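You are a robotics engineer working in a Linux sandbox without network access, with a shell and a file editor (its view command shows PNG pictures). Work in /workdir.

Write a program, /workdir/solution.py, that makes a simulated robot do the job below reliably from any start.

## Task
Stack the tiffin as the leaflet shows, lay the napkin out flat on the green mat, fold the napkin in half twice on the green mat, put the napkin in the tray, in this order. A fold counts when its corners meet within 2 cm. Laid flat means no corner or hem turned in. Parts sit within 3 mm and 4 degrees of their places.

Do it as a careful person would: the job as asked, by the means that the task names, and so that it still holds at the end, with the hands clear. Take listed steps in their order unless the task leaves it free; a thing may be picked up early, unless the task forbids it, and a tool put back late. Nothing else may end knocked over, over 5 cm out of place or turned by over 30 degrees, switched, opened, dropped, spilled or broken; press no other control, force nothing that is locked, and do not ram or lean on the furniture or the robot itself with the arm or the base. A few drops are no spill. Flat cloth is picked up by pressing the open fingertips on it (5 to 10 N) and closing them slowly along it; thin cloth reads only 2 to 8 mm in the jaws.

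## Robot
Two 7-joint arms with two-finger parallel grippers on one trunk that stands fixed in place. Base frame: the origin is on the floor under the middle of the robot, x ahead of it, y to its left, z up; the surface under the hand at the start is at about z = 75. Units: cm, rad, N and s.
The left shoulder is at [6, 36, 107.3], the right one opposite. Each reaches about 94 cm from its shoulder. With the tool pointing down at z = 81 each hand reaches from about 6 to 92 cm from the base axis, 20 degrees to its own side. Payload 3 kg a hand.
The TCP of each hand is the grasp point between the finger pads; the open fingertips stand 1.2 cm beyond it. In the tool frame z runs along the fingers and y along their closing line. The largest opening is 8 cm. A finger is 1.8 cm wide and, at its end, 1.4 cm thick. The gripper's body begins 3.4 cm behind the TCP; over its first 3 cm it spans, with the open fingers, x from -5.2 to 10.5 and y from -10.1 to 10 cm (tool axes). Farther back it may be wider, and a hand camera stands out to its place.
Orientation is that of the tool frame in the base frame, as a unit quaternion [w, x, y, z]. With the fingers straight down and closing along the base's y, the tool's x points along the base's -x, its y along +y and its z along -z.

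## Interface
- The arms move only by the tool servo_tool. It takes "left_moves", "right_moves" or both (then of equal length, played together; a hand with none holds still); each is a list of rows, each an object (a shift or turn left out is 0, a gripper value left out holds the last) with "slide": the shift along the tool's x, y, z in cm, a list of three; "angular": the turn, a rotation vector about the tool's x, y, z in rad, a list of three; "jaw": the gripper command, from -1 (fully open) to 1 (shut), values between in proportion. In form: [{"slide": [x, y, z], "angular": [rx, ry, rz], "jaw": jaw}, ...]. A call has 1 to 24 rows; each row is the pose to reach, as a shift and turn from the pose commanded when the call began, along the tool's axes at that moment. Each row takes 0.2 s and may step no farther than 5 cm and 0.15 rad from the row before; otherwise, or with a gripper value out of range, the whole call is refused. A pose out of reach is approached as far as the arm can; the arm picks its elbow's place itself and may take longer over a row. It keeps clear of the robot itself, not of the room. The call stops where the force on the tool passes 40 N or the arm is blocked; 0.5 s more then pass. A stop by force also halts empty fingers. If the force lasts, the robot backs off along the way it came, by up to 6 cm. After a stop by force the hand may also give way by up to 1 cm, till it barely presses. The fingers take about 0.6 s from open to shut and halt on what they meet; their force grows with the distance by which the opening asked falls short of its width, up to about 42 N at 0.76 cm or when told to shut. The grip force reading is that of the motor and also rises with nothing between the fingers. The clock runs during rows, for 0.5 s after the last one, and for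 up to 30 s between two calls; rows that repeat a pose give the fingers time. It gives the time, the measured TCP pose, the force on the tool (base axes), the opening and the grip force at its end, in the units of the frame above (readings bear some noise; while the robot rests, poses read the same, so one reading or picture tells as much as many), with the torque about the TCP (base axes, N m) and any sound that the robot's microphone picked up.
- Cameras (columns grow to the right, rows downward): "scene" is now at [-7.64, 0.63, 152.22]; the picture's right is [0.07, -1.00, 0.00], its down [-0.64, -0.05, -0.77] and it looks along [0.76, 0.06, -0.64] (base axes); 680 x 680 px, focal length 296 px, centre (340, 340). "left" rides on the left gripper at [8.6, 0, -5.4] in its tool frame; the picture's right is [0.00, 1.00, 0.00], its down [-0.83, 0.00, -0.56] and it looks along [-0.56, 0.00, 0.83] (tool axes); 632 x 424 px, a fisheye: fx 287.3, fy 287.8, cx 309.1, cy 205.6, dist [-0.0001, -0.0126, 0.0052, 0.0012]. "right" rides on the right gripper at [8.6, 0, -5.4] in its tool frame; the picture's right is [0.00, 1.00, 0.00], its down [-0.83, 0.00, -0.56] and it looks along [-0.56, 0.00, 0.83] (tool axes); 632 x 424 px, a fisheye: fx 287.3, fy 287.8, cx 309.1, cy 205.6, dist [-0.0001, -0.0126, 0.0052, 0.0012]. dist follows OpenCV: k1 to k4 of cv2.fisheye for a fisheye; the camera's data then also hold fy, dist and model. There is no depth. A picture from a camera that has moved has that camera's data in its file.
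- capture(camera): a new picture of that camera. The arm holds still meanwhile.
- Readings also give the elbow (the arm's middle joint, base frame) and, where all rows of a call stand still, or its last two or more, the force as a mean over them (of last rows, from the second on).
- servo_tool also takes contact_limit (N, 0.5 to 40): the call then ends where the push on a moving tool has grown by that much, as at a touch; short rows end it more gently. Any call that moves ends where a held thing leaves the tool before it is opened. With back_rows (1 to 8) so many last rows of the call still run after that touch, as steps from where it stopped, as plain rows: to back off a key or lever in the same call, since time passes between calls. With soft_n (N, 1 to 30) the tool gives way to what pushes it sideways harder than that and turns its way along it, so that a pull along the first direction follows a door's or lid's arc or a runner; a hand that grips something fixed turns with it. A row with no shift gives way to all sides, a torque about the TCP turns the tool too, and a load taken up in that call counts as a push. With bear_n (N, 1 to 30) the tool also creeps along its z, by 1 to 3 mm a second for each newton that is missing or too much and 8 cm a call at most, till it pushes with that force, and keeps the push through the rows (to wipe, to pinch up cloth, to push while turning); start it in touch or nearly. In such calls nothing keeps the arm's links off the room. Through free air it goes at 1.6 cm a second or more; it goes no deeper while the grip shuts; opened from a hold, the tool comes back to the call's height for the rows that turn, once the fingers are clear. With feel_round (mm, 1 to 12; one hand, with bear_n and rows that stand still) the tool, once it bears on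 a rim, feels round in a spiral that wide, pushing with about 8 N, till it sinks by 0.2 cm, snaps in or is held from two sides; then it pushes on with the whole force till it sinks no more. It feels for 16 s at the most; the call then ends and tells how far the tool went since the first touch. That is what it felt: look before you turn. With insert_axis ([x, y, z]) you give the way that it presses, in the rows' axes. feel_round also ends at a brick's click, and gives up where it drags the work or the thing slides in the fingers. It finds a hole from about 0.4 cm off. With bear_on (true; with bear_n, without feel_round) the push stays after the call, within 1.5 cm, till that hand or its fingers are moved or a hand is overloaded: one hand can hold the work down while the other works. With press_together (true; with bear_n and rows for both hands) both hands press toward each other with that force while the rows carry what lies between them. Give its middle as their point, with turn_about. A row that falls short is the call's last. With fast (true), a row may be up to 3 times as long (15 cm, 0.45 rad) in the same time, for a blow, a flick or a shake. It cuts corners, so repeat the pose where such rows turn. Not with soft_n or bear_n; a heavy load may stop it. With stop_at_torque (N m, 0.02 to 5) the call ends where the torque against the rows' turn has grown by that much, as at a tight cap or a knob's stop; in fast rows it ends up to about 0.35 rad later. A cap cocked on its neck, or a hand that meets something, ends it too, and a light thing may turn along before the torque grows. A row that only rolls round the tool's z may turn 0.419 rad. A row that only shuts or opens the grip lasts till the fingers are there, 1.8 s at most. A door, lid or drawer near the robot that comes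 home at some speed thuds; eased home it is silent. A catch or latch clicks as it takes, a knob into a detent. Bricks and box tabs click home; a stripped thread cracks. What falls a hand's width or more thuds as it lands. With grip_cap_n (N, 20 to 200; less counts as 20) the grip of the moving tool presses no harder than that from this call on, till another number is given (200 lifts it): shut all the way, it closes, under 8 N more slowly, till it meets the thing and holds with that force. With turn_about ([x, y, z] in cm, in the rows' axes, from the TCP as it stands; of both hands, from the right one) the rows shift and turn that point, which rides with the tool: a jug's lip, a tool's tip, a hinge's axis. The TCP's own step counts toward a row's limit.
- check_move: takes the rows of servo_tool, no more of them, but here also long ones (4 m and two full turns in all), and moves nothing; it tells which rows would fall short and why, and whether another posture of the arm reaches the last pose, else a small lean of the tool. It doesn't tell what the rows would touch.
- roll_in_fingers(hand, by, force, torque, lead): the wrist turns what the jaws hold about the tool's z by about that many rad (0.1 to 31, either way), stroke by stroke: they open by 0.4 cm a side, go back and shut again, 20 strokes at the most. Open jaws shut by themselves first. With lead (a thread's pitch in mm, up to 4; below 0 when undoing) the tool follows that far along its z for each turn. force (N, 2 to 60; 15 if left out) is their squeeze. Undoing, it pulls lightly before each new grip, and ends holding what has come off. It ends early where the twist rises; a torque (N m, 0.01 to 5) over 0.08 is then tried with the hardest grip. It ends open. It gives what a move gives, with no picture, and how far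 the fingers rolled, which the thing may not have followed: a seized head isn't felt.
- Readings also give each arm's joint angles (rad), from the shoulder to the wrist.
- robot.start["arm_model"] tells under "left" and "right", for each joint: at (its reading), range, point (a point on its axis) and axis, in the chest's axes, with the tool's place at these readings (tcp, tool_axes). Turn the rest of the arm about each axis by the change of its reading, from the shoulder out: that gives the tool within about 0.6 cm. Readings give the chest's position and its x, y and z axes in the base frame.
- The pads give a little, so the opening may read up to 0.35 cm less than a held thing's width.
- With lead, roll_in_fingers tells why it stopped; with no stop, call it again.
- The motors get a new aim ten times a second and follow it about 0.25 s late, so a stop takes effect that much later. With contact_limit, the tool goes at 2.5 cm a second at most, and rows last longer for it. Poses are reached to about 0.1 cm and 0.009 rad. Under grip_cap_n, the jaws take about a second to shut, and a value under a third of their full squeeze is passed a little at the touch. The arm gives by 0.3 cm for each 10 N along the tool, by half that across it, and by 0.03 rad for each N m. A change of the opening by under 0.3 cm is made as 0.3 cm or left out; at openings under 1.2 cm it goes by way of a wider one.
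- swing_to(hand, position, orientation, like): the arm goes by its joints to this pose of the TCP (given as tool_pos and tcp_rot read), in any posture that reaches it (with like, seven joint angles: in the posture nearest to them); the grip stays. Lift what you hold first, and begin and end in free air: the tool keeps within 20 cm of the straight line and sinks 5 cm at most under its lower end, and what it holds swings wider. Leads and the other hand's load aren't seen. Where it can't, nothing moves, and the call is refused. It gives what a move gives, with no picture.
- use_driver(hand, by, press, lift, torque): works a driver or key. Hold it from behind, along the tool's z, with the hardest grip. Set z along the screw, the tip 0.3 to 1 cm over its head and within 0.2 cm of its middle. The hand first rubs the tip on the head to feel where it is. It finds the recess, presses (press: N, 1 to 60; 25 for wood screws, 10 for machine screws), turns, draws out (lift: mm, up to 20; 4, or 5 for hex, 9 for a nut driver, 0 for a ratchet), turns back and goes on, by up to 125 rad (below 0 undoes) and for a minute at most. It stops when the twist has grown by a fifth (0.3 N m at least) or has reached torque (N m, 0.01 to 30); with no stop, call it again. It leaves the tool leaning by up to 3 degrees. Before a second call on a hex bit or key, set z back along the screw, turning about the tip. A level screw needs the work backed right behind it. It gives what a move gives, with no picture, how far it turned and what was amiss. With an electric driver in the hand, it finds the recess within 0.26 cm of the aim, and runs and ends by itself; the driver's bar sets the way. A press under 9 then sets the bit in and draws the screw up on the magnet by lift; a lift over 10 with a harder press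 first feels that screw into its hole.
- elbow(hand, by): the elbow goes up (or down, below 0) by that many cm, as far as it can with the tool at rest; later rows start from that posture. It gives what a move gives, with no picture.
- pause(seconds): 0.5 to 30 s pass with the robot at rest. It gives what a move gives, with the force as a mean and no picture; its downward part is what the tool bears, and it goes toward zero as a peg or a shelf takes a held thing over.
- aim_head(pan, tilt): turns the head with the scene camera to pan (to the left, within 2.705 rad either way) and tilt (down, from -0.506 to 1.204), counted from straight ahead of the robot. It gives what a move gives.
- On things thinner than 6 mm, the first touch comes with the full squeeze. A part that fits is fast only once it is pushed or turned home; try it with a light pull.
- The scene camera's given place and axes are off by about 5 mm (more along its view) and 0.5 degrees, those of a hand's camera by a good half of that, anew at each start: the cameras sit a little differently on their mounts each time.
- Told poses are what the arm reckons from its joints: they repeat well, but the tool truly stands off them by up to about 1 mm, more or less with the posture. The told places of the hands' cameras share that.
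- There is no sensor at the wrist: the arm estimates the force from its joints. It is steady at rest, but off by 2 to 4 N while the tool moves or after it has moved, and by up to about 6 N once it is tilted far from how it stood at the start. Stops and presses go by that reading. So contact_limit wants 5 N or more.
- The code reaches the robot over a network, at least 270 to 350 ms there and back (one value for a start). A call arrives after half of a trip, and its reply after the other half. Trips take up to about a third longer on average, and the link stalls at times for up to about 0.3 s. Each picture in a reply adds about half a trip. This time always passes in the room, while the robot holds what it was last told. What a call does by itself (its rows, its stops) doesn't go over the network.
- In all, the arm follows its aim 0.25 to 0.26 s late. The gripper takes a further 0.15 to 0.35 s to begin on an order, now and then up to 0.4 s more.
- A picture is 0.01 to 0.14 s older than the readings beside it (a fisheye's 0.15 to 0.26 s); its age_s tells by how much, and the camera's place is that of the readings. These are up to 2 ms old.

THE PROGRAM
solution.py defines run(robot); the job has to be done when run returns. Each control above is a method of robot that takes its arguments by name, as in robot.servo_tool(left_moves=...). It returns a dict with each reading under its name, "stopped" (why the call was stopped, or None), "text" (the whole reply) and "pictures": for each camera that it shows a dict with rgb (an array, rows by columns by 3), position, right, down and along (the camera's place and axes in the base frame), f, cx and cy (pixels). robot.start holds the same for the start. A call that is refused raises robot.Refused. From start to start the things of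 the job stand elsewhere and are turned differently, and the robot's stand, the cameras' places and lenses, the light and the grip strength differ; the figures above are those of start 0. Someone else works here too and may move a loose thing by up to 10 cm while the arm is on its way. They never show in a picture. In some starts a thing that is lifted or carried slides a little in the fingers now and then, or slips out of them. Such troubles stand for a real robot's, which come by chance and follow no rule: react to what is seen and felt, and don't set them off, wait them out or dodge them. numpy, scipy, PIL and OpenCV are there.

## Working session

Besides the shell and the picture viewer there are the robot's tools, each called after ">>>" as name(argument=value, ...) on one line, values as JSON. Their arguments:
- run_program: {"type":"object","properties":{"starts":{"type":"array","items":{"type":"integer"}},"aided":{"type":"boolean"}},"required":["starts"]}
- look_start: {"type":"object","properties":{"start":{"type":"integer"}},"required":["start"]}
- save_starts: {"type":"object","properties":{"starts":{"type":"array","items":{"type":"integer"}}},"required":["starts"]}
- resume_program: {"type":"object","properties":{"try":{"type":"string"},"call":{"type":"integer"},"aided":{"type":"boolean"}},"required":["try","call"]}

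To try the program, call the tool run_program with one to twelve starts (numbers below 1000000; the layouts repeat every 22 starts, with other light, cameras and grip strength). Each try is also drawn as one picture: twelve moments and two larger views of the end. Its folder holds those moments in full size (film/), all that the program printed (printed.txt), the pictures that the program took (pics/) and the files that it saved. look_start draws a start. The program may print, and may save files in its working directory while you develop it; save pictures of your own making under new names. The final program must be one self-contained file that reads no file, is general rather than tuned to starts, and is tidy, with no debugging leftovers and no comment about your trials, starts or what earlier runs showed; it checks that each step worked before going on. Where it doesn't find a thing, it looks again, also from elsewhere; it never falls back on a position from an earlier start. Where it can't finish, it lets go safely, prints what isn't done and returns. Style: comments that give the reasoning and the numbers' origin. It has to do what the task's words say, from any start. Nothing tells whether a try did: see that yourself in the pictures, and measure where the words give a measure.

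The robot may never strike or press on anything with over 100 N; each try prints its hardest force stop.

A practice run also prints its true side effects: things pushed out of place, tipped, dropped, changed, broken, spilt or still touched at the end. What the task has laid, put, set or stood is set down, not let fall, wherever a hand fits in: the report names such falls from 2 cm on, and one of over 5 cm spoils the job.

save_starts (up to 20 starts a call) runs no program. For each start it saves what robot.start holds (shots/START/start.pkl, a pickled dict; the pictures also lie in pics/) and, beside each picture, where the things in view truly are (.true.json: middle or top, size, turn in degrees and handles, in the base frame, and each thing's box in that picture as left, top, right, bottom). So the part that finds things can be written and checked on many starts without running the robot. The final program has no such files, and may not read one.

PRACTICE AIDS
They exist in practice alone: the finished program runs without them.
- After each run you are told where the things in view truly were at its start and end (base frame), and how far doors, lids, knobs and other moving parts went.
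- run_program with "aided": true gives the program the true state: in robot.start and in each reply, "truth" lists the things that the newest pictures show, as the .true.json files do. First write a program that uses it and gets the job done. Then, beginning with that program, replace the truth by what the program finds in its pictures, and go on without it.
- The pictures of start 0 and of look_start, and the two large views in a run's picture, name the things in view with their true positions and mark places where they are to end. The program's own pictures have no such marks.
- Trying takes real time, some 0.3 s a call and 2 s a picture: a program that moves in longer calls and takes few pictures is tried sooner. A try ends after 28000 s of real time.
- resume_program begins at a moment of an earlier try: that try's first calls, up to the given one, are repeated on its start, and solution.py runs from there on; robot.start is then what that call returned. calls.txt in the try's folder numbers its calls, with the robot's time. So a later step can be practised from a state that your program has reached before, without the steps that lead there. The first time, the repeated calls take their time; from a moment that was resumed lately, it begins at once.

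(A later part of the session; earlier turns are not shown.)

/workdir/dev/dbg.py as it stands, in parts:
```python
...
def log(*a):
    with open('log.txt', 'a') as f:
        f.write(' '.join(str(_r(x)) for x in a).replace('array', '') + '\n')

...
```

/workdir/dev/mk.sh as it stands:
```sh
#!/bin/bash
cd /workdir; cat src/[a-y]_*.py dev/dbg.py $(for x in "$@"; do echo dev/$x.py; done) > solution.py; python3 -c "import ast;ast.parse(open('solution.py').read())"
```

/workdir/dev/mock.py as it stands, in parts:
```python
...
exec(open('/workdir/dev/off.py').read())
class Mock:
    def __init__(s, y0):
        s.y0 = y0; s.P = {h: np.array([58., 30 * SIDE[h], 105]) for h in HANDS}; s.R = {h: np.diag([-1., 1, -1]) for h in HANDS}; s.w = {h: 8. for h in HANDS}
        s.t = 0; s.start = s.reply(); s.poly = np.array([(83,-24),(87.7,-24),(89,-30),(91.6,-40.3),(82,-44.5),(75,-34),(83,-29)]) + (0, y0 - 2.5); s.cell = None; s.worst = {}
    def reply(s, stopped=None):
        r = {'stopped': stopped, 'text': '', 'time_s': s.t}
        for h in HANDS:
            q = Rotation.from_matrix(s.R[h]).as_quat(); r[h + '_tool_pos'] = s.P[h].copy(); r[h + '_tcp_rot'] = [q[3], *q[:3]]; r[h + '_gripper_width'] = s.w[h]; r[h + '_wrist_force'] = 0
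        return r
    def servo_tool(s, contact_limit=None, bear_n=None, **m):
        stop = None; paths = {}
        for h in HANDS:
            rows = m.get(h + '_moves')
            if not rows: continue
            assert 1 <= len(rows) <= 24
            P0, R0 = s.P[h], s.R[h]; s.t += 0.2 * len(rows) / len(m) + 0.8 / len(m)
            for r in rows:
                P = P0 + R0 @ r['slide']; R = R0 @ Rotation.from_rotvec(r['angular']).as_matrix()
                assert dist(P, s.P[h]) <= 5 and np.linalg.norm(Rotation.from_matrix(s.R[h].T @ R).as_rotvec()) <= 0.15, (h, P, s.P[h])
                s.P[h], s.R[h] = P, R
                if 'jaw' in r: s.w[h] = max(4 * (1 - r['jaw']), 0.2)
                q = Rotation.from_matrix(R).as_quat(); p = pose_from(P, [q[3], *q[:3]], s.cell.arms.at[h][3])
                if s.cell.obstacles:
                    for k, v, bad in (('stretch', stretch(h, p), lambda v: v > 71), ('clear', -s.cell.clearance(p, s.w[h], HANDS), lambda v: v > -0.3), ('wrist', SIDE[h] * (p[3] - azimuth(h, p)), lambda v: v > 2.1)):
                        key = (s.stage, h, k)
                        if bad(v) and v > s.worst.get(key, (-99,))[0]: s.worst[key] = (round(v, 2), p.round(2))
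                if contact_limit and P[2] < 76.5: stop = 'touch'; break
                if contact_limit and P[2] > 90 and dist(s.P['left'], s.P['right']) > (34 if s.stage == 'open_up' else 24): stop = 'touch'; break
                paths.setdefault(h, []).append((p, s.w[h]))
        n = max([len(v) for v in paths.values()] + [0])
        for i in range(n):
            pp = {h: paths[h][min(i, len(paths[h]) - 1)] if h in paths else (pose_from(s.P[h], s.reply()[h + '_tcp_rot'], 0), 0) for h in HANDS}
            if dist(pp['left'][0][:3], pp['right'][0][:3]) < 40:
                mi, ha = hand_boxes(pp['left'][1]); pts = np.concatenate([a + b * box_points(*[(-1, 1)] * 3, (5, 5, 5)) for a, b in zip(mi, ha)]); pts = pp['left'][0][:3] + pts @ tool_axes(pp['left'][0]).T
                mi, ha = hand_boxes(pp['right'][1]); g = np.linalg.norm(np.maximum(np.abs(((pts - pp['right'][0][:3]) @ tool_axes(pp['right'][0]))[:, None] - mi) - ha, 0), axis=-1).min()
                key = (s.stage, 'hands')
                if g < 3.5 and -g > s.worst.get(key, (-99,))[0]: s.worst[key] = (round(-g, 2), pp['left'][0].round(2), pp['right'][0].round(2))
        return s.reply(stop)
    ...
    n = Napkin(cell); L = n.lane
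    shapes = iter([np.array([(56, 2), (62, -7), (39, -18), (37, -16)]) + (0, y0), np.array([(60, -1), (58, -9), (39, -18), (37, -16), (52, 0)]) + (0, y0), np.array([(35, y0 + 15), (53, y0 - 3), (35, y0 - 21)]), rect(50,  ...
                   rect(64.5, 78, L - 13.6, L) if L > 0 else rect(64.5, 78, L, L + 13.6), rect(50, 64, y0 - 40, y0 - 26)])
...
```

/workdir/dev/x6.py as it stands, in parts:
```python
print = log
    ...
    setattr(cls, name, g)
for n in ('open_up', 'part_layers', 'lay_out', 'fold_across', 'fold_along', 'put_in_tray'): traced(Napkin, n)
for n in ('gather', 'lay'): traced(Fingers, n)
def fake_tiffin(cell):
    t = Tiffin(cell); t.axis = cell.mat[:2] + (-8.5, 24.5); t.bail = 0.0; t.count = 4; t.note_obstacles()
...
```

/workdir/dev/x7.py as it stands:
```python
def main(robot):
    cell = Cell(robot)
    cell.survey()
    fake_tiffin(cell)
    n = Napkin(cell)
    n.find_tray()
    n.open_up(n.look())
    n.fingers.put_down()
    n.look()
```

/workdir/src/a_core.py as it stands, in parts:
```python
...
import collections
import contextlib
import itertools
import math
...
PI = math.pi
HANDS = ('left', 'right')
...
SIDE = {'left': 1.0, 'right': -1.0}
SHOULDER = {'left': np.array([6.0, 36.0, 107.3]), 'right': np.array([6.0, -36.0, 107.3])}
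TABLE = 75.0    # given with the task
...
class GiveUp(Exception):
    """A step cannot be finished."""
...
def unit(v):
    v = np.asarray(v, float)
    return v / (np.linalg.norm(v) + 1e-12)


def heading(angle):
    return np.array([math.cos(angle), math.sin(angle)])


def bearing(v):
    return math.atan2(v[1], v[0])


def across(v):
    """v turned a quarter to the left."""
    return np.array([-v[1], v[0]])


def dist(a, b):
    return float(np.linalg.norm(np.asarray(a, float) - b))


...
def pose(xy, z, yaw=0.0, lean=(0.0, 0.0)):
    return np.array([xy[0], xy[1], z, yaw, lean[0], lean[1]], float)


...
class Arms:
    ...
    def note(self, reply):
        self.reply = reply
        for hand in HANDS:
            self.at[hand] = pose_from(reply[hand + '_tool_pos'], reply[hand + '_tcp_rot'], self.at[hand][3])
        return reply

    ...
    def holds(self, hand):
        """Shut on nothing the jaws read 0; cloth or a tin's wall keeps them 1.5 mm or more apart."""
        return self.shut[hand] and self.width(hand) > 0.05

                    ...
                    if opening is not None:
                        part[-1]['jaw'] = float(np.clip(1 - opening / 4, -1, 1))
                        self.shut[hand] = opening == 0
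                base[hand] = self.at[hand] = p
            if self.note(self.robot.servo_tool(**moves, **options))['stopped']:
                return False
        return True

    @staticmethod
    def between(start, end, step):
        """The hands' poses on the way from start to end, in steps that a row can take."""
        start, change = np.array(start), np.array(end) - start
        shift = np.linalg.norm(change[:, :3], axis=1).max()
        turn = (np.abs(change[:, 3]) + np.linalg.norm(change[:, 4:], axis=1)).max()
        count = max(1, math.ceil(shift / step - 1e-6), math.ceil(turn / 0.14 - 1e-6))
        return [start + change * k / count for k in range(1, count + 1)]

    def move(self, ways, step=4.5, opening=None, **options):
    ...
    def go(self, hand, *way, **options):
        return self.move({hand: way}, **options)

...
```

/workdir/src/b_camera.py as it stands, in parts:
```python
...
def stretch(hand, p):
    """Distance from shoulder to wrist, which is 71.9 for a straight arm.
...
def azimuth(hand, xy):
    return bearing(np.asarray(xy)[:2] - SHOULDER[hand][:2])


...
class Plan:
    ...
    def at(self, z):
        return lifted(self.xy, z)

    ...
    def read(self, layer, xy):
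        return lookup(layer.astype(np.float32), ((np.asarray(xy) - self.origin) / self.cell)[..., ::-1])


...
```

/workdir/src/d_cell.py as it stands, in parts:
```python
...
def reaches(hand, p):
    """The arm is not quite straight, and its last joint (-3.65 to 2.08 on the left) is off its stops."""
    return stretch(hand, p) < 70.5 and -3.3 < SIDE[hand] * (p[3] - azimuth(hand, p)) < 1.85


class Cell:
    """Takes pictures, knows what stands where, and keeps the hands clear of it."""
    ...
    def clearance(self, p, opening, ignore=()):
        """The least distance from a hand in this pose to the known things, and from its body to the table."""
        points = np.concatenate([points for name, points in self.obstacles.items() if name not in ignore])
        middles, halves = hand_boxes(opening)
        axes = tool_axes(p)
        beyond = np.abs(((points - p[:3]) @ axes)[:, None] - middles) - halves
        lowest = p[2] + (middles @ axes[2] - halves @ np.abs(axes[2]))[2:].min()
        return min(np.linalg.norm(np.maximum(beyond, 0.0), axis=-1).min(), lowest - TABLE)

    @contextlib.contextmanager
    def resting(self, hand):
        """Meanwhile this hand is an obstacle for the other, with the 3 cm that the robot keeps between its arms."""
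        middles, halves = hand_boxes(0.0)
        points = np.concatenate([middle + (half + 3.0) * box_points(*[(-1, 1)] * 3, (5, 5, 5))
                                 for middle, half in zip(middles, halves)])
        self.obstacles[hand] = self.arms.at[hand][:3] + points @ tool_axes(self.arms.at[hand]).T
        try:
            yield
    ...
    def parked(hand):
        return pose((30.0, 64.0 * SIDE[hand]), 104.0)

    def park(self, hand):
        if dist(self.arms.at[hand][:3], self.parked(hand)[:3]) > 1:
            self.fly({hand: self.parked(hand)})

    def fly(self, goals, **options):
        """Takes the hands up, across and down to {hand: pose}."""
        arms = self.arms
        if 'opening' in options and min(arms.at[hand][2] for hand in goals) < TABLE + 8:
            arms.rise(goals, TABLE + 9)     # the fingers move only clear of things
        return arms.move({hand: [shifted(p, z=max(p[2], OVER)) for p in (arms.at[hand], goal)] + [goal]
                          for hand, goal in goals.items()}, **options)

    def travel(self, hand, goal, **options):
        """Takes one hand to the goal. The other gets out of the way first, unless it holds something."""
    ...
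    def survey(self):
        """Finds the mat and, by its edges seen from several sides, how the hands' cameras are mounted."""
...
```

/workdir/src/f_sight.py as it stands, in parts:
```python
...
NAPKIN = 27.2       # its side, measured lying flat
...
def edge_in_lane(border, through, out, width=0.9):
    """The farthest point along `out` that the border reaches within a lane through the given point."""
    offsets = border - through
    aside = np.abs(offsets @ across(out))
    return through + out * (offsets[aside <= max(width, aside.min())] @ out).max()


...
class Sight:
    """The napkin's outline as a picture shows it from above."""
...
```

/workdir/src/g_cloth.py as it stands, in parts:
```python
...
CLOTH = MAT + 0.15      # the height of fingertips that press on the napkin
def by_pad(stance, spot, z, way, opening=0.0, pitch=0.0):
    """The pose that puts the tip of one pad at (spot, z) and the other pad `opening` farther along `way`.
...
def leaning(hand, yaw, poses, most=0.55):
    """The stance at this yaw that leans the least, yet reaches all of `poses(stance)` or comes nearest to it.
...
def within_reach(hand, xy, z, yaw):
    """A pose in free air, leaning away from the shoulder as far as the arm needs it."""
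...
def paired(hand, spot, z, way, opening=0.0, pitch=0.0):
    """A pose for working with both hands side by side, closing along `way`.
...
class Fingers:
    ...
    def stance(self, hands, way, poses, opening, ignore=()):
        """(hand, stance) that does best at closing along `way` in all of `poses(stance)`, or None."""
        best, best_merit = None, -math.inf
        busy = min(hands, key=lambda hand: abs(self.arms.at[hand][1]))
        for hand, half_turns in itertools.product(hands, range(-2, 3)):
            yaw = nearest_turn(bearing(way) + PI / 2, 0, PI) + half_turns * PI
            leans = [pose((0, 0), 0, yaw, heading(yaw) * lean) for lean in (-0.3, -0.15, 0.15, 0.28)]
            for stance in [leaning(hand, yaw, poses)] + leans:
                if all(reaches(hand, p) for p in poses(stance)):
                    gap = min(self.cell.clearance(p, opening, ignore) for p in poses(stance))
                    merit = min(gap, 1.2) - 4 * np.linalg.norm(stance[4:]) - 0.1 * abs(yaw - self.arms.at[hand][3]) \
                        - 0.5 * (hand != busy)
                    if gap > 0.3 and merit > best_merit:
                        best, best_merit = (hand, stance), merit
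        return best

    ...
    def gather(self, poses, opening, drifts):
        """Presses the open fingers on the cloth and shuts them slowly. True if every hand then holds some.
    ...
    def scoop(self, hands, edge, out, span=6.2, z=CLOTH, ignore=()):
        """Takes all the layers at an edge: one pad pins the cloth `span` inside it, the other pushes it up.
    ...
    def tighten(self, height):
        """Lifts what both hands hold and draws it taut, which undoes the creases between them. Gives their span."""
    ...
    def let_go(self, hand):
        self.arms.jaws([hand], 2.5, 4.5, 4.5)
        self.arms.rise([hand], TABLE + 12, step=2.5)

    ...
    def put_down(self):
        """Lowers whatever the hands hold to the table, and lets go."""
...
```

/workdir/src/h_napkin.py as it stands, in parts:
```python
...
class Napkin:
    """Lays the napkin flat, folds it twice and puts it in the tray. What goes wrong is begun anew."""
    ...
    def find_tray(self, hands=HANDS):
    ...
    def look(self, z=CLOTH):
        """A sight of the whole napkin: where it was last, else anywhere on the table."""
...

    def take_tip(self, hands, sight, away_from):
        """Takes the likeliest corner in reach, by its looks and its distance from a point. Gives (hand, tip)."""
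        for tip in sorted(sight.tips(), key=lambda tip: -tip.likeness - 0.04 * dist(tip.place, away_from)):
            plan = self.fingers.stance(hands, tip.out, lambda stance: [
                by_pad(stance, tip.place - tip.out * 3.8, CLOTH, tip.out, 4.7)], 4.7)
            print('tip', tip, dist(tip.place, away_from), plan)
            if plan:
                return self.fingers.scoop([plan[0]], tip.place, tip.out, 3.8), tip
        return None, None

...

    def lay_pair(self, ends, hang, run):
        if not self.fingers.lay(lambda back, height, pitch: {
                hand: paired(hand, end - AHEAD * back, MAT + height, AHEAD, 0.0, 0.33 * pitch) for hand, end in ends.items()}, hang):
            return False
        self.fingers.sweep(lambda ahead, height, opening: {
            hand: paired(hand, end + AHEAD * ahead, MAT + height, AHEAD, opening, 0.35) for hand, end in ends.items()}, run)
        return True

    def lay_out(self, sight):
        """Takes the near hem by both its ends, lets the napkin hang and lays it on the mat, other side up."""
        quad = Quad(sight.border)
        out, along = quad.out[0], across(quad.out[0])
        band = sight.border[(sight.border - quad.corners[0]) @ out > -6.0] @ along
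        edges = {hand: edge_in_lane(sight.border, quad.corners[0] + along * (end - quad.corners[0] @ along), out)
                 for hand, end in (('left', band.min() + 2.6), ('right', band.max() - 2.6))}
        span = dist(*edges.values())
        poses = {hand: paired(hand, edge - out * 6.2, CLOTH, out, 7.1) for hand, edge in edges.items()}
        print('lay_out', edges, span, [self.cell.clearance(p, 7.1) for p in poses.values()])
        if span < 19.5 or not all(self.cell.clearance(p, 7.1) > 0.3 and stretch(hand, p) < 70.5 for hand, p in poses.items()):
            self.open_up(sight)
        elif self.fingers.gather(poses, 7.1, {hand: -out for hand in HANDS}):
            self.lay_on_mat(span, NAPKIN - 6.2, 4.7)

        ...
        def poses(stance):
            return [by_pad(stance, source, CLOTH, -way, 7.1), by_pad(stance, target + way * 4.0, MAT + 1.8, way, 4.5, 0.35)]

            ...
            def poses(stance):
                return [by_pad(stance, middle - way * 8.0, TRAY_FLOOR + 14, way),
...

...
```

View /workdir/v/a.png

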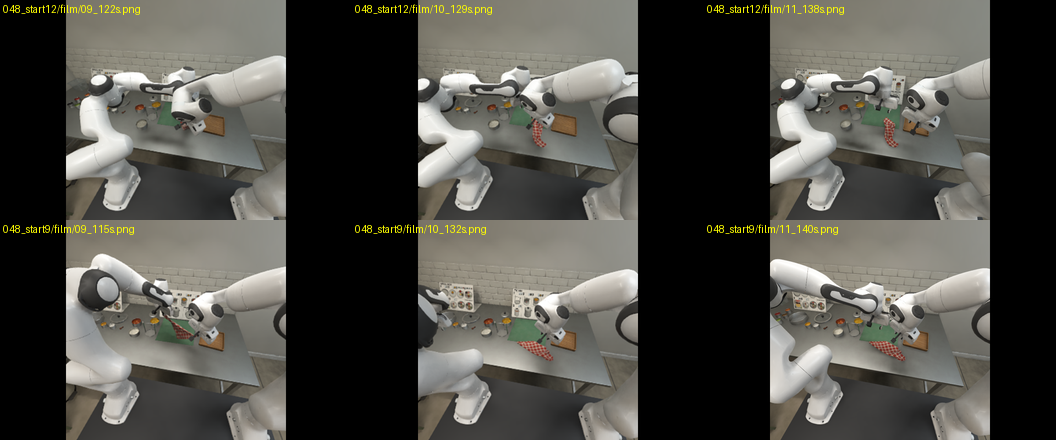

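```bash
cd /workdir && python3 - <<'E'
s=open('src/d_cell.py').read()
old=s[s.index("    def park(self, hand):"):s.index("    def fly(self")]
new='''    def park(self, hand):
        """Takes the hand out to its side, where a wrist that has flipped over is swung back."""
        arms, goal = self.arms, self.parked(hand)
        if dist(arms.at[hand][:3], goal[:3]) > 1:
            self.fly({hand: goal})
        joints = arms.reply[hand + '_joint angles']
        if abs(joints[4]) > 1.5 or joints[5] < 0 or dist(arms.at[hand][:3], goal[:3]) > 2:
            print('SWING', hand, joints)
            arms.at[hand] = goal
            arms.note(arms.robot.swing_to(hand=hand, position=goal[:3].tolist(), orientation=[0, 0, 1, 0],
                                          like=[azimuth(hand, goal), 0, 0, 2.2, 0, 1.0, azimuth(hand, goal)]))

'''
s=s.replace(old,new)
open('src/d_cell.py','w').write(s)

s=open('src/g_cloth.py').read()
s=s.replace("""            for stance in [leaning(hand, yaw, poses)] + leans:
                if all(reaches(hand, p) for p in poses(stance)):""","""            # Near its shoulder the forearm hangs almost straight down; a lean would make the wrist flip.
            for stance in [leaning(hand, yaw, poses)] + leans * (stretch(hand, poses(leans[1])[0]) > 45):
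                if all(reaches(hand, p) for p in poses(stance)):""")
open('src/g_cloth.py','w').write(s)

s=open('src/h_napkin.py').read()
old=s[s.index("    def take_tip(self"):s.index("    def lay_pair(self")]
new='''    def take_corner(self, hands, sight):
        """Takes the likeliest corner in reach, by its looks and by how far it sticks out. Gives the hand, or None."""
        for tip in sorted(sight.tips(), key=lambda tip: -tip.likeness - 0.04 * dist(tip.place, sight.centre)):
            plan = self.fingers.stance(hands, tip.out, lambda stance: [
                by_pad(stance, tip.place - tip.out * 4.5, CLOTH, tip.out, 5.4)], 5.4)
            print('tip', tip, plan)
            if plan:
                return self.fingers.scoop([plan[0]], tip.place, tip.out, 4.5)
        raise GiveUp('the napkin is out of reach')

    def trail(self, hand):
        """Hangs the napkin from the hand and trails it out from the mat towards that arm's shoulder."""
        arms, y = self.arms, self.mat[1] + 16.0 * SIDE[hand]
        end = np.array([max(self.near_edge - 13.0, 6.0 + math.sqrt(max(46.0 ** 2 - (y - SHOULDER[hand][1]) ** 2, 0.0))), y])
        way = heading(-0.6 * SIDE[hand])
        yaw = bearing(way) + VARIANT * PI / 2 * SIDE[hand]
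        self.place = end + way * 17.0
        here, start = arms.at[hand], within_reach(hand, end + way * 34.0, TABLE + 37.0, yaw)
        return arms.go(hand, within_reach(hand, here[:2], TABLE + 20.0, here[3]),
                       within_reach(hand, here[:2] + 0.2 * (start[:2] - here[:2]), start[2], here[3]),
                       start, start, start, step=3.5) \\
            and arms.go(hand, within_reach(hand, end + way * 31.0, TABLE + 27.0, yaw),
                        pose(end + way * 15.0, TABLE + 12.0, yaw), pose(end, TABLE + 2.8, yaw), step=2.5) \\
            and arms.holds(hand)

    def open_up(self, sight):
        """Opens a crumpled napkin. Trailed by a corner it forms a cone, whose sides are hems that end in corners."""
        arms, fingers = self.arms, self.fingers
        hand = self.take_corner(HANDS, sight)
        if hand == 'left' and self.trail(hand):
            fingers.let_go(hand)
            hand = self.take_corner(['right'], self.look())
        if hand != 'right' or not self.trail(hand):
            return
        cone = Sight(self.cell.look('left', self.place + (2, 5), 30, -0.5 * azimuth('left', self.place), 7), self.place)
        held = arms.at['right'][:2]
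        # A neighbouring corner is 25 from the fingers; the hands need 19.5 between them.
        tips = [tip for tip in (cone.tips() if cone.found else []) if 21.5 < dist(tip.place, held) < 28.0]
        print('tips', [(dist(t.place, held), t.likeness) for t in cone.tips()])
        if not tips:
            return
        tip = max(tips, key=lambda tip: tip.likeness - 0.1 * abs(dist(tip.place, held) - 24.5))
        hem = unit(tip.place - held)
        out = across(hem) * np.sign(across(hem) @ (tip.place - cone.centre))
        p = paired('left', edge_in_lane(cone.border, tip.place - hem * 2.0, out) - out * 4.5, CLOTH, out, 5.4)
        print('second', tip, p)
        arms.go('right', pose(held, arms.at['right'][2], bearing(hem)))
        if self.cell.clearance(p, 5.4) > 0.3 and fingers.gather({'left': p}, 5.4, {'left': -out}):
            self.lay_on_mat(4.5)

    def lay_on_mat(self, held):
        """Lays the napkin, of which the hands hold this much, with its free hem just inside the mat's near edge."""
        span = self.fingers.tighten(22.0)
        ends = {hand: np.array([self.near_edge + 0.1 + NAPKIN - held, self.lane + SIDE[hand] * span / 2]) for hand in HANDS}
        if 19.0 < span < 28.0:
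            self.place = self.mat
            self.lay_pair(ends, NAPKIN - held, held - 1.5)

'''
s=s.replace(old,new)
s=s.replace("self.lay_on_mat(span, NAPKIN - 6.2, 4.7)","self.lay_on_mat(6.2)")
open('src/h_napkin.py','w').write(s)
s=open('src/d_cell.py').read()
s=s.replace(s[s.index("    @contextlib.contextmanager"):s.index("    @staticmethod\n    def parked")],"")
open('src/d_cell.py','w').write(s)
s=open('src/a_core.py').read()
s=s.replace("import contextlib\n","")
open('src/a_core.py','w').write(s)
s=open('dev/x6.py').read()
s=s.replace("'part_layers', ","")
open('dev/x6.py','w').write(s)
open('dev/x7.py','w').write('''import os, re
VARIANT = 1
def main(robot):
    global VARIANT
    m = re.search(r'start(\\d+)', os.getcwd())
    k = int(m[1]) if m else int(abs(robot.start['pictures']['scene']['f']) * 1000)
    VARIANT = (1, -1, 0)[k % 3]
    log('variant', VARIANT, os.getcwd())
    cell = Cell(robot)
    cell.survey()
    fake_tiffin(cell)
    n = Napkin(cell)
    n.find_tray()
    for k in range(3):
        sight = n.look()
        if sight.area < 0.55 * NAPKIN ** 2: n.open_up(sight)
        else:
            n.lay_out(sight); n.fingers.put_down(); break
        n.fingers.put_down()
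        if cell.arms.reply['time_s'] > 190: break
    n.look()
''')
s=open('dev/mock.py').read()
s=s.replace("r[h + '_wrist_force'] = 0","r[h + '_wrist_force'] = 0; r[h + '_joint angles'] = [0, 0, 0, 2, 0, 1, 0]")
s=s.replace("np.array([(56, 2), (62, -7), (39, -18), (37, -16)]) + (0, y0), np.array([(60, -1), (58, -9), (39, -18), (37, -16), (52, 0)]) + (0, y0), np.array([(35, y0 + 15), (53, y0 - 3), (35, y0 - 21)]),","np.array([(-1, 0), (13, 20), (26, 19), (22, 2), (0, -1)]) + ({2.5: 46, -7.5: 50.3, 12.5: 38.5, 22.5: 37.3}[y0], y0 - 16),")
s=s.replace("'part_layers', ","").replace("(34 if s.stage == 'open_up' else 24)","23").replace("class Mock:","VARIANT = int(os.environ.get('V', 1))\nclass Mock:")
open('dev/mock.py','w').write(s)
E
for v in 1 -1 0; do V=$v python3 dev/mock.py 2>&1 | cut -c1-250; done
```

```text
2.5 done True t 381
    ('open_up', 'hands') (np.float64(-2.86), array([62.54,  1.01, 98.04, -0.24, -0.19,  0.05]), array([ 46.12, -13.5 ,  77.8 ,  -0.32,   0.  ,   0.  ]))
   no iron (array([67.77, -1.  ]), array([0., 1.]))
-7.5 done True t 346
    ('open_up', 'hands') (np.float64(-1.51), array([65.16, -8.57, 98.51, -0.29, -0.13,  0.04]), array([ 50.27, -23.5 ,  77.8 ,  -0.05,   0.  ,   0.  ]))
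12.5 done True t 389
    ('open_up', 'right', 'stretch') (71.03, array([ 86.13, -17.42,  76.28,   0.76,   0.14,   0.14]))
    ('open_up', 'hands') (np.float64(-3.05), array([54.97, 11.02, 98.04, -0.19, -0.19,  0.04]), array([38.55, -3.5 , 77.8 , -0.31,  0.  ,  0.  ]))
22.5 done True t 373
2.5 done True t 380
    ('open_up', 'hands') (np.float64(-2.86), array([62.54,  1.01, 98.04, -0.24, -0.19,  0.05]), array([ 46.12, -13.5 ,  77.8 ,   1.26,   0.  ,   0.  ]))
   no iron (array([67.77, -1.  ]), array([0., 1.]))
-7.5 done True t 344
    ('open_up', 'hands') (np.float64(-1.51), array([65.16, -8.57, 98.51, -0.29, -0.13,  0.04]), array([ 50.27, -23.5 ,  77.8 ,   1.52,   0.  ,   0.  ]))
12.5 done True t 387
    ('open_up', 'right', 'stretch') (71.03, array([ 86.13, -17.42,  76.28,   0.76,   0.14,   0.14]))
    ('open_up', 'hands') (np.float64(-3.04), array([54.97, 11.02, 98.04, -0.19, -0.19,  0.04]), array([38.55, -3.5 , 77.8 ,  1.26,  0.  ,  0.  ]))
22.5 done True t 373
2.5 done True t 377
   no iron (array([67.77, -1.  ]), array([0., 1.]))
-7.5 done True t 342
12.5 done True t 385
    ('open_up', 'right', 'stretch') (71.03, array([ 86.13, -17.42,  76.28,   0.76,   0.14,   0.14]))
22.5 done True t 370
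```

```bash
cd /workdir && sed -i 's/self.place + (2, 5), 30, -0.5/self.place + (2, 8), 31, -0.5/' src/h_napkin.py && V=1 python3 dev/mock.py 2>&1 | cut -c1-200; dev/mk.sh x6 x7
```

```text
2.5 done True t 381
   no iron (array([67.77, -1.  ]), array([0., 1.]))
-7.5 done True t 346
12.5 done True t 389
    ('open_up', 'right', 'stretch') (71.03, array([ 86.13, -17.42,  76.28,   0.76,   0.14,   0.14]))
22.5 done True t 373
```

>>> run_program(starts=[0,1,2,3,4,5,6,7,8,9,19,20], aided=true)

```text
start 0: the program ran to its end; ended at 245 s after 83 calls; force stops 0; side effects: none; picture: runs/049_start0/film.png
truly, at the start (base frame, cm): rice tin middle [54.9, 39.4, 77.3], turned -90.0 degrees; dal tin middle [72.2, 27.0, 77.3], turned -91.0 degrees; stew tin middle [66.4, 43.2, 77.3], turned -89.0 degrees; tiffin lid middle [85.0, 38.6, 76.7], turned -87.0 degrees; napkin middle [84.3, -33.9, 76.7], its own corners [[83.0, -24.0, 75.3], [88.5, -30.8, 75.1], [91.6, -40.3, 75.1], [76.8, -33.1, 75.1]], 26% lying open; green mat top [66.5, 2.5, 75.2], turned 90.0 degrees; tray top [56.5, -30.0, 75.5], turned -106.0 degrees; tiffin carrier middle [58.7, 27.0, 82.0], turned -90.0 degrees; tray middle [56.5, -30.0, 76.4], turned -106.0 degrees; spice scoop middle [59.0, 58.0, 75.5], turned -20.0 degrees; salt cup middle [58.0, 66.5, 77.0], turned -90.0 degrees
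truly, at the end (base frame, cm): rice tin middle [54.9, 39.4, 77.3], turned -90.0 degrees; dal tin middle [72.2, 27.0, 77.3], turned -91.0 degrees; stew tin middle [66.4, 43.2, 77.3], turned -89.0 degrees; tiffin lid middle [85.0, 38.6, 76.7], turned -87.0 degrees; napkin middle [69.9, 3.6, 75.9], its own corners [[54.5, -2.2, 76.3], [62.7, 12.9, 75.3], [72.9, 12.4, 75.3], [76.6, -10.0, 76.4]], 58% lying open; green mat top [66.5, 2.5, 75.2], turned 90.0 degrees; tray top [56.5, -30.0, 75.5], turned -106.0 degrees; tiffin leaflet middle [93.7, 4.5, 88.3], turned -90.0 degrees; tiffin carrier middle [58.7, 27.0, 82.0], turned -90.0 degrees; salt cup middle [58.0, 66.5, 77.0], turned -90.0 degrees; spice scoop middle [59.0, 58.0, 75.5], turned -20.0 degrees; turmeric cup middle [58.0, 75.5, 77.0], turned -90.0 degrees; tray middle [56.5, -30.0, 76.4], turned -106.0 degrees

start 1: the program ran to its end; ended at 271 s after 92 calls; force stops 0; side effects: none; picture: runs/049_start1/film.png
truly, at the start (base frame, cm): rice tin middle [45.2, 27.4, 77.3], turned -92.0 degrees; dal tin middle [71.8, 16.8, 77.3], turned -92.0 degrees; stew tin middle [69.9, 31.5, 77.3], turned -76.0 degrees; tiffin lid middle [84.2, 28.3, 76.7], turned -78.0 degrees; napkin middle [84.4, -43.9, 76.7], its own corners [[83.0, -34.0, 75.3], [88.5, -40.8, 75.1], [91.6, -50.3, 75.1], [76.8, -43.1, 75.1]], 26% lying open; green mat top [66.6, -7.5, 75.2], turned 90.0 degrees; tray top [60.5, -39.4, 75.5], turned -93.0 degrees; tiffin carrier middle [58.7, 17.0, 82.0], turned -90.0 degrees; tray middle [60.5, -39.4, 76.4], turned -93.0 degrees; tiffin leaflet middle [93.7, -5.5, 88.3], turned -90.0 degrees; spice scoop middle [59.0, 48.0, 75.5], turned -20.0 degrees
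truly, at the end (base frame, cm): rice tin middle [45.2, 27.4, 77.3], turned -92.0 degrees; dal tin middle [71.8, 16.8, 77.3], turned -92.0 degrees; stew tin middle [69.9, 31.5, 77.3], turned -76.0 degrees; tiffin lid middle [84.2, 28.3, 76.7], turned -78.0 degrees; napkin middle [71.7, -4.3, 75.6], its own corners [[59.4, 9.2, 76.1], [80.8, 2.4, 75.3], [78.1, -21.1, 77.5], [68.2, 2.1, 76.2]], 48% lying open; green mat top [66.6, -7.5, 75.2], turned 90.0 degrees; tray top [60.5, -39.4, 75.5], turned -93.0 degrees; tiffin leaflet middle [93.7, -5.5, 88.3], turned -90.0 degrees; tiffin carrier middle [58.7, 17.0, 82.0], turned -90.0 degrees; turmeric cup middle [58.0, 65.5, 77.0], turned -90.0 degrees; salt cup middle [58.0, 56.5, 77.0], turned -90.0 degrees; tray middle [60.5, -39.4, 76.4], turned -93.0 degrees; spice scoop middle [59.0, 48.0, 75.5], turned -20.0 degrees

start 2: the program ran to its end; ended at 230 s after 81 calls; force stops 0; side effects: none; picture: runs/049_start2/film.png
truly, at the start (base frame, cm): rice tin middle [56.4, 43.0, 77.3], turned -68.0 degrees; dal tin middle [72.5, 27.0, 77.3], turned -90.0 degrees; stew tin middle [70.7, 41.3, 77.3], turned -95.0 degrees; tiffin lid middle [84.5, 35.0, 76.7], turned -77.0 degrees; napkin middle [84.3, -33.9, 76.7], its own corners [[83.0, -24.0, 75.3], [88.5, -30.8, 75.1], [91.6, -40.3, 75.1], [76.8, -33.1, 75.1]], 26% lying open; green mat top [66.5, 2.5, 75.2], turned 90.0 degrees; tray top [59.4, -30.8, 75.5], turned -108.0 degrees; tray middle [59.4, -30.8, 76.4], turned -108.0 degrees; tiffin carrier middle [58.7, 27.0, 82.0], turned -90.0 degrees
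truly, at the end (base frame, cm): rice tin middle [56.4, 43.0, 77.3], turned -68.0 degrees; dal tin middle [72.5, 27.0, 77.3], turned -90.0 degrees; stew tin middle [70.7, 41.3, 77.3], turned -95.0 degrees; tiffin lid middle [84.5, 35.0, 76.7], turned -77.0 degrees; napkin middle [67.8, 4.5, 75.5], its own corners [[63.1, 22.1, 75.1], [53.8, -1.4, 77.4], [74.0, -12.6, 76.5], [70.4, 12.2, 76.1]], 75% lying open; green mat top [66.5, 2.5, 75.2], turned 90.0 degrees; tray top [59.4, -30.8, 75.5], turned -108.0 degrees; tiffin leaflet middle [93.7, 4.5, 88.3], turned -90.0 degrees; tiffin carrier middle [58.7, 27.0, 82.0], turned -90.0 degrees; salt cup middle [58.0, 66.5, 77.0], turned -90.0 degrees; spice scoop middle [59.0, 58.0, 75.5], turned -20.0 degrees; turmeric cup middle [58.0, 75.5, 77.0], turned -90.0 degrees; tray middle [59.4, -30.8, 76.4], turned -108.0 degrees

start 3: the program ran to its end; ended at 251 s after 83 calls; force stops 3, the hardest at 45 N; side effects: none; picture: runs/049_start3/film.png
truly, at the start (base frame, cm): rice tin middle [53.2, 43.3, 77.3], turned -68.0 degrees; dal tin middle [71.3, 28.1, 77.3], turned -91.0 degrees; stew tin middle [69.2, 44.3, 77.3], turned -98.0 degrees; tiffin lid middle [86.0, 34.3, 76.7], turned -83.0 degrees; napkin middle [84.3, -33.9, 76.7], its own corners [[83.0, -24.0, 75.3], [88.5, -30.8, 75.1], [91.6, -40.3, 75.1], [76.8, -33.1, 75.1]], 26% lying open; green mat top [66.5, 2.5, 75.2], turned 90.0 degrees; tray top [59.9, -28.2, 75.5], turned -92.0 degrees; tiffin carrier middle [58.7, 27.0, 82.0], turned -90.0 degrees; tray middle [59.9, -28.2, 76.4], turned -92.0 degrees; tiffin leaflet middle [93.7, 4.5, 88.3], turned -90.0 degrees; spice scoop middle [59.0, 58.0, 75.5], turned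 -20.0 degrees
truly, at the end (base frame, cm): rice tin middle [53.2, 43.3, 77.3], turned -68.0 degrees; dal tin middle [71.3, 28.1, 77.3], turned -91.0 degrees; stew tin middle [69.2, 44.3, 77.3], turned -98.0 degrees; tiffin lid middle [86.0, 34.3, 76.7], turned -83.0 degrees; napkin middle [68.9, -1.7, 75.5], its own corners [[60.3, -17.7, 75.6], [54.1, 8.0, 75.3], [75.2, 14.8, 75.3], [72.2, -11.4, 75.3]], 75% lying open; green mat top [66.5, 2.5, 75.2], turned 90.0 degrees; tray top [59.9, -28.2, 75.5], turned -92.0 degrees; tiffin leaflet middle [93.7, 4.5, 88.3], turned -90.0 degrees; tiffin carrier middle [58.7, 27.0, 82.0], turned -90.0 degrees; salt cup middle [58.0, 66.5, 77.0], turned -90.0 degrees; tray middle [59.9, -28.2, 76.4], turned -92.0 degrees; turmeric cup middle [58.0, 75.5, 77.0], turned -90.0 degrees; spice scoop middle [59.0, 58.0, 75.5], turned -20.0 degrees

start 4: the program ran to its end; ended at 238 s after 81 calls; force stops 4, the hardest at 40 N; side effects: none; picture: runs/049_start4/film.png
truly, at the start (base frame, cm): rice tin middle [56.5, 44.5, 77.3], turned -115.0 degrees; dal tin middle [72.5, 27.0, 77.3], turned -90.0 degrees; stew tin middle [70.0, 43.8, 77.3], turned -79.0 degrees; tiffin lid middle [85.9, 33.6, 76.7], turned -106.0 degrees; napkin middle [84.3, -33.9, 76.7], its own corners [[83.0, -24.0, 75.3], [88.5, -30.8, 75.1], [91.6, -40.3, 75.1], [76.8, -33.1, 75.1]], 26% lying open; green mat top [66.5, 2.5, 75.2], turned 90.0 degrees; tray top [54.6, -29.9, 75.5], turned -96.0 degrees; tiffin carrier middle [58.7, 27.0, 82.0], turned -90.0 degrees; tray middle [54.6, -29.9, 76.4], turned -96.0 degrees; spice scoop middle [59.0, 58.0, 75.5], turned -20.0 degrees; tiffin leaflet middle [92.6,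 3.3, 88.3], turned -91.0 degrees
truly, at the end (base frame, cm): rice tin middle [56.5, 44.5, 77.3], turned -115.0 degrees; dal tin middle [72.5, 27.0, 77.3], turned -90.0 degrees; stew tin middle [70.0, 43.8, 77.3], turned -79.0 degrees; tiffin lid middle [85.9, 33.6, 76.7], turned -106.0 degrees; napkin middle [65.8, 2.4, 75.4], its own corners [[55.5, 18.0, 75.3], [51.3, -8.4, 75.3], [71.1, -11.4, 75.4], [74.8, 14.0, 76.5]], 83% lying open; green mat top [66.5, 2.5, 75.2], turned 90.0 degrees; tray top [54.6, -29.9, 75.5], turned -96.0 degrees; tiffin leaflet middle [92.6, 3.3, 88.3], turned -91.0 degrees; tiffin carrier middle [58.7, 27.0, 82.0], turned -90.0 degrees; salt cup middle [58.0, 66.5, 77.0], turned -90.0 degrees; spice scoop middle [59.0, 58.0, 75.5], turned -20.0 degrees; turmeric cup middle [58.0, 75.5, 77.0], turned -90.0 degrees; tray middle [54.6, -29.9, 76.4], turned -96.0 degrees

start 5: the program ran to its end; ended at 198 s after 68 calls; force stops 0; side effects: none; picture: runs/049_start5/film.png
truly, at the start (base frame, cm): rice tin middle [52.0, 44.4, 77.3], turned -82.0 degrees; dal tin middle [71.5, 28.4, 77.3], turned -91.0 degrees; stew tin middle [71.7, 40.2, 77.3], turned -88.0 degrees; tiffin lid middle [84.1, 31.9, 76.7], turned -94.0 degrees; napkin middle [84.3, -33.9, 76.7], its own corners [[83.0, -24.0, 75.3], [88.5, -30.8, 75.1], [91.6, -40.3, 75.1], [76.8, -33.1, 75.1]], 26% lying open; green mat top [66.5, 2.5, 75.2], turned 90.0 degrees; tray top [60.7, -29.5, 75.5], turned -99.0 degrees; tiffin carrier middle [58.7, 27.0, 82.0], turned -90.0 degrees; tray middle [60.7, -29.5, 76.4], turned -99.0 degrees; tiffin leaflet middle [92.6, 3.9, 88.3], turned -90.0 degrees
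truly, at the end (base frame, cm): rice tin middle [52.0, 44.4, 77.3], turned -82.0 degrees; dal tin middle [71.5, 28.4, 77.3], turned -91.0 degrees; stew tin middle [71.7, 40.2, 77.3], turned -88.0 degrees; tiffin lid middle [84.1, 31.9, 76.7], turned -94.0 degrees; napkin middle [57.0, -5.2, 76.4], its own corners [[61.5, -7.9, 75.5], [66.2, 7.7, 75.6], [65.6, -6.1, 76.2], [45.8, -12.5, 76.4]], 38% lying open; green mat top [66.5, 2.5, 75.2], turned 90.0 degrees; tray top [60.7, -29.5, 75.5], turned -99.0 degrees; tray middle [60.7, -29.5, 76.4], turned -99.0 degrees; tiffin leaflet middle [92.6, 3.9, 88.3], turned -90.0 degrees; tiffin carrier middle [58.7, 27.0, 82.0], turned -90.0 degrees; salt cup middle [58.0, 66.5, 77.0], turned -90.0 degrees; spice scoop middle [59.0, 58.0, 75.5], turned -20.0 degrees; turmeric cup middle [58.0, 75.5, 77.0], turned -90.0 degrees

start 6: the program ran to its end; ended at 262 s after 94 calls; force stops 4, the hardest at 40 N; side effects: none; picture: runs/049_start6/film.png
truly, at the start (base frame, cm): rice tin middle [54.4, 50.8, 77.3], turned -113.0 degrees; dal tin middle [72.5, 37.0, 77.3], turned -90.0 degrees; stew tin middle [68.7, 54.4, 77.3], turned -95.0 degrees; tiffin lid middle [86.0, 46.8, 76.7], turned -118.0 degrees; napkin middle [84.3, -23.9, 76.7], its own corners [[83.0, -14.0, 75.3], [88.5, -20.8, 75.1], [91.6, -30.3, 75.1], [76.8, -23.1, 75.1]], 26% lying open; green mat top [66.5, 12.5, 75.2], turned 90.0 degrees; tray top [58.6, -17.7, 75.5], turned -87.0 degrees; tiffin carrier middle [58.7, 37.0, 82.0], turned -90.0 degrees; tray middle [58.6, -17.7, 76.4], turned -87.0 degrees
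truly, at the end (base frame, cm): rice tin middle [54.4, 50.8, 77.3], turned -113.0 degrees; dal tin middle [72.5, 37.0, 77.3], turned -90.0 degrees; stew tin middle [68.7, 54.4, 77.3], turned -95.0 degrees; tiffin lid middle [86.0, 46.8, 76.7], turned -118.0 degrees; napkin middle [48.0, 4.3, 75.8], its own corners [[52.0, 6.2, 75.9], [37.2, -5.2, 75.1], [55.4, 5.7, 75.3], [60.7, 14.2, 75.9]], 51% lying open; green mat top [66.5, 12.5, 75.2], turned 90.0 degrees; tray top [58.6, -17.7, 75.5], turned -87.0 degrees; tray middle [58.6, -17.7, 76.4], turned -87.0 degrees; tiffin carrier middle [58.7, 37.0, 82.0], turned -90.0 degrees; tiffin leaflet middle [92.9, 15.8, 88.3], turned -88.0 degrees

start 7: the program ran to its end; ended at 267 s after 97 calls; force stops 2, the hardest at 40 N; side effects: none; picture: runs/049_start7/film.png
truly, at the start (base frame, cm): rice tin middle [54.2, 51.7, 77.3], turned -97.0 degrees; dal tin middle [72.5, 37.0, 77.3], turned -90.0 degrees; stew tin middle [68.6, 53.9, 77.3], turned -72.0 degrees; tiffin lid middle [84.0, 49.1, 76.7], turned -97.0 degrees; napkin middle [84.3, -23.9, 76.7], its own corners [[83.0, -14.0, 75.3], [88.5, -20.8, 75.1], [91.6, -30.3, 75.1], [76.8, -23.1, 75.1]], 26% lying open; green mat top [66.5, 12.5, 75.2], turned 90.0 degrees; tray top [52.4, -21.6, 75.5], turned -118.0 degrees; tiffin carrier middle [58.7, 37.0, 82.0], turned -90.0 degrees; tray middle [52.4, -21.6, 76.4], turned -118.0 degrees; spice scoop middle [59.0, 68.0, 75.5], turned -20.0 degrees
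truly, at the end (base frame, cm): rice tin middle [54.2, 51.7, 77.3], turned -97.0 degrees; dal tin middle [72.5, 37.0, 77.3], turned -90.0 degrees; stew tin middle [68.6, 53.9, 77.3], turned -72.0 degrees; tiffin lid middle [84.0, 49.1, 76.7], turned -97.0 degrees; napkin middle [71.5, 7.6, 75.8], its own corners [[67.7, 4.3, 75.3], [56.4, 14.4, 75.4], [77.9, 24.5, 75.7], [69.7, 0.1, 75.8]], 57% lying open; green mat top [66.5, 12.5, 75.2], turned 90.0 degrees; tray top [52.4, -21.6, 75.5], turned -118.0 degrees; tiffin leaflet middle [92.8, 15.9, 88.3], turned -89.0 degrees; tiffin carrier middle [56.3, 38.2, 82.0], turned -116.0 degrees; tray middle [52.4, -21.6, 76.4], turned -118.0 degrees

start 8: the program ran to its end; ended at 282 s after 99 calls; force stops 3, the hardest at 40 N; side effects: none; picture: runs/049_start8/film.png
truly, at the start (base frame, cm): rice tin middle [56.4, 41.8, 77.3], turned -64.0 degrees; dal tin middle [71.3, 27.9, 77.3], turned -89.0 degrees; stew tin middle [71.3, 40.2, 77.3], turned -90.0 degrees; tiffin lid middle [85.7, 38.0, 76.7], turned -92.0 degrees; napkin middle [84.3, -33.9, 76.7], its own corners [[83.0, -24.0, 75.3], [88.5, -30.8, 75.1], [91.6, -40.3, 75.1], [76.8, -33.1, 75.1]], 26% lying open; green mat top [66.5, 2.5, 75.2], turned 90.0 degrees; tray top [61.4, -33.6, 75.5], turned -87.0 degrees; tiffin carrier middle [58.7, 27.0, 82.0], turned -90.0 degrees; tray middle [61.4, -33.6, 76.4], turned -87.0 degrees; spice scoop middle [59.0, 58.0, 75.5], turned -20.0 degrees; salt cup middle [58.0, 66.5, 77.0], turned -90.0 degrees
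truly, at the end (base frame, cm): rice tin middle [56.4, 41.8, 77.3], turned -64.0 degrees; dal tin middle [71.3, 27.9, 77.3], turned -89.0 degrees; stew tin middle [71.3, 40.2, 77.3], turned -90.0 degrees; tiffin lid middle [85.7, 38.0, 76.7], turned -92.0 degrees; napkin middle [71.1, -2.0, 75.8], its own corners [[56.2, -1.6, 76.7], [75.8, 15.4, 76.4], [70.3, 2.6, 75.3], [72.4, -12.1, 75.2]], 58% lying open; green mat top [66.5, 2.5, 75.2], turned 90.0 degrees; tray top [61.4, -33.6, 75.5], turned -87.0 degrees; tiffin leaflet middle [93.7, 4.5, 88.3], turned -90.0 degrees; tiffin carrier middle [58.7, 27.0, 82.0], turned -90.0 degrees; salt cup middle [58.0, 66.5, 77.0], turned -90.0 degrees; spice scoop middle [59.0, 58.0, 75.5], turned -20.0 degrees; turmeric cup middle [58.0, 75.5, 77.0], turned -90.0 degrees; tray middle [61.4, -33.6, 76.4], turned -87.0 degrees

start 9: the program ran to its end; ended at 264 s after 94 calls; force stops 5, the hardest at 40 N; side effects: none; picture: runs/049_start9/film.png
truly, at the start (base frame, cm): rice tin middle [54.0, 51.2, 77.3], turned -81.0 degrees; dal tin middle [71.9, 36.9, 77.3], turned -95.0 degrees; stew tin middle [67.6, 55.0, 77.3], turned -85.0 degrees; tiffin lid middle [86.3, 44.0, 76.7], turned -101.0 degrees; napkin middle [84.3, -23.9, 76.7], its own corners [[83.0, -14.0, 75.3], [88.5, -20.8, 75.1], [91.6, -30.3, 75.1], [76.8, -23.1, 75.1]], 26% lying open; green mat top [66.5, 12.5, 75.2], turned 90.0 degrees; tray top [60.3, -21.1, 75.5], turned -99.0 degrees; tiffin carrier middle [58.7, 37.0, 82.0], turned -90.0 degrees; tray middle [60.3, -21.1, 76.4], turned -99.0 degrees
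truly, at the end (base frame, cm): rice tin middle [54.0, 51.2, 77.3], turned -81.0 degrees; dal tin middle [71.9, 36.9, 77.3], turned -95.0 degrees; stew tin middle [67.6, 55.0, 77.3], turned -85.0 degrees; tiffin lid middle [86.3, 44.0, 76.7], turned -101.0 degrees; napkin middle [35.2, 1.1, 76.2], its own corners [[23.4, 12.3, 75.4], [36.4, -2.5, 75.1], [51.8, 2.6, 75.3], [36.7, -4.1, 76.2]], 29% lying open; green mat top [66.5, 12.5, 75.2], turned 90.0 degrees; tray top [60.3, -21.1, 75.5], turned -99.0 degrees; tray middle [60.3, -21.1, 76.4], turned -99.0 degrees

start 19: the program ran to its end; ended at 185 s after 66 calls; force stops 0; side effects: none; picture: runs/049_start19/film.png
truly, at the start (base frame, cm): rice tin middle [54.1, 61.7, 77.3], turned -89.0 degrees; dal tin middle [72.5, 47.0, 77.3], turned -90.0 degrees; stew tin middle [66.6, 62.6, 77.3], turned -98.0 degrees; tiffin lid middle [79.9, 61.8, 76.7], turned -96.0 degrees; napkin middle [84.3, -13.9, 76.7], its own corners [[83.0, -4.0, 75.3], [88.5, -10.8, 75.1], [91.6, -20.3, 75.1], [76.8, -13.1, 75.1]], 26% lying open; green mat top [66.5, 22.5, 75.2], turned 90.0 degrees; tray top [54.8, -12.6, 75.5], turned -121.0 degrees; tray middle [54.8, -12.6, 76.4], turned -121.0 degrees; spice scoop middle [59.0, 78.0, 75.5], turned -20.0 degrees; salt cup middle [58.0, 86.5, 77.0], turned -90.0 degrees
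truly, at the end (base frame, cm): rice tin middle [54.1, 61.7, 77.3], turned -89.0 degrees; dal tin middle [72.5, 47.0, 77.3], turned -90.0 degrees; stew tin middle [66.6, 62.6, 77.3], turned -98.0 degrees; tiffin lid middle [79.9, 61.8, 76.7], turned -96.0 degrees; napkin middle [65.4, 29.2, 76.0], its own corners [[72.2, 15.7, 76.0], [70.7, 31.2, 75.8], [50.0, 39.7, 77.0], [66.8, 22.4, 76.3]], 48% lying open; green mat top [66.5, 22.5, 75.2], turned 90.0 degrees; tray top [54.8, -12.6, 75.5], turned -121.0 degrees; tiffin leaflet middle [93.1, 24.2, 88.3], turned -88.0 degrees; tiffin carrier middle [56.5, 48.1, 82.0], turned -114.0 degrees

start 20: the program ran to its end; ended at 309 s after 109 calls; force stops 1, the hardest at 49 N; side effects: none; picture: runs/049_start20/film.png
truly, at the start (base frame, cm): rice tin middle [55.5, 53.0, 77.3], turned -81.0 degrees; dal tin middle [71.6, 37.5, 77.3], turned -81.0 degrees; stew tin middle [67.5, 53.1, 77.3], turned -89.0 degrees; tiffin lid middle [80.7, 50.7, 76.7], turned -109.0 degrees; napkin middle [84.3, -23.9, 76.7], its own corners [[83.0, -14.0, 75.3], [88.5, -20.9, 75.1], [91.6, -30.3, 75.1], [76.7, -23.1, 75.1]], 26% lying open; green mat top [66.5, 12.5, 75.2], turned 90.0 degrees; tray top [53.6, -18.1, 75.5], turned -93.0 degrees; tiffin carrier middle [58.7, 37.0, 82.0], turned -90.0 degrees; tray middle [53.6, -18.1, 76.4], turned -93.0 degrees
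truly, at the end (base frame, cm): rice tin middle [55.5, 53.0, 77.3], turned -81.0 degrees; dal tin middle [71.6, 37.5, 77.3], turned -81.0 degrees; stew tin middle [67.5, 53.1, 77.3], turned -89.0 degrees; tiffin lid middle [80.7, 50.7, 76.7], turned -109.0 degrees; napkin middle [67.6, 11.9, 75.5], its own corners [[74.9, -2.1, 77.6], [75.7, 21.9, 77.4], [58.8, 27.8, 76.5], [53.0, 2.3, 75.3]], 78% lying open; green mat top [66.5, 12.5, 75.2], turned 90.0 degrees; tray top [53.6, -18.1, 75.5], turned -93.0 degrees; tiffin leaflet middle [93.7, 14.5, 88.3], turned -90.0 degrees; tiffin carrier middle [50.8, 42.6, 82.0], turned -85.0 degrees; tray middle [53.6, -18.1, 76.4], turned -93.0 degrees
```

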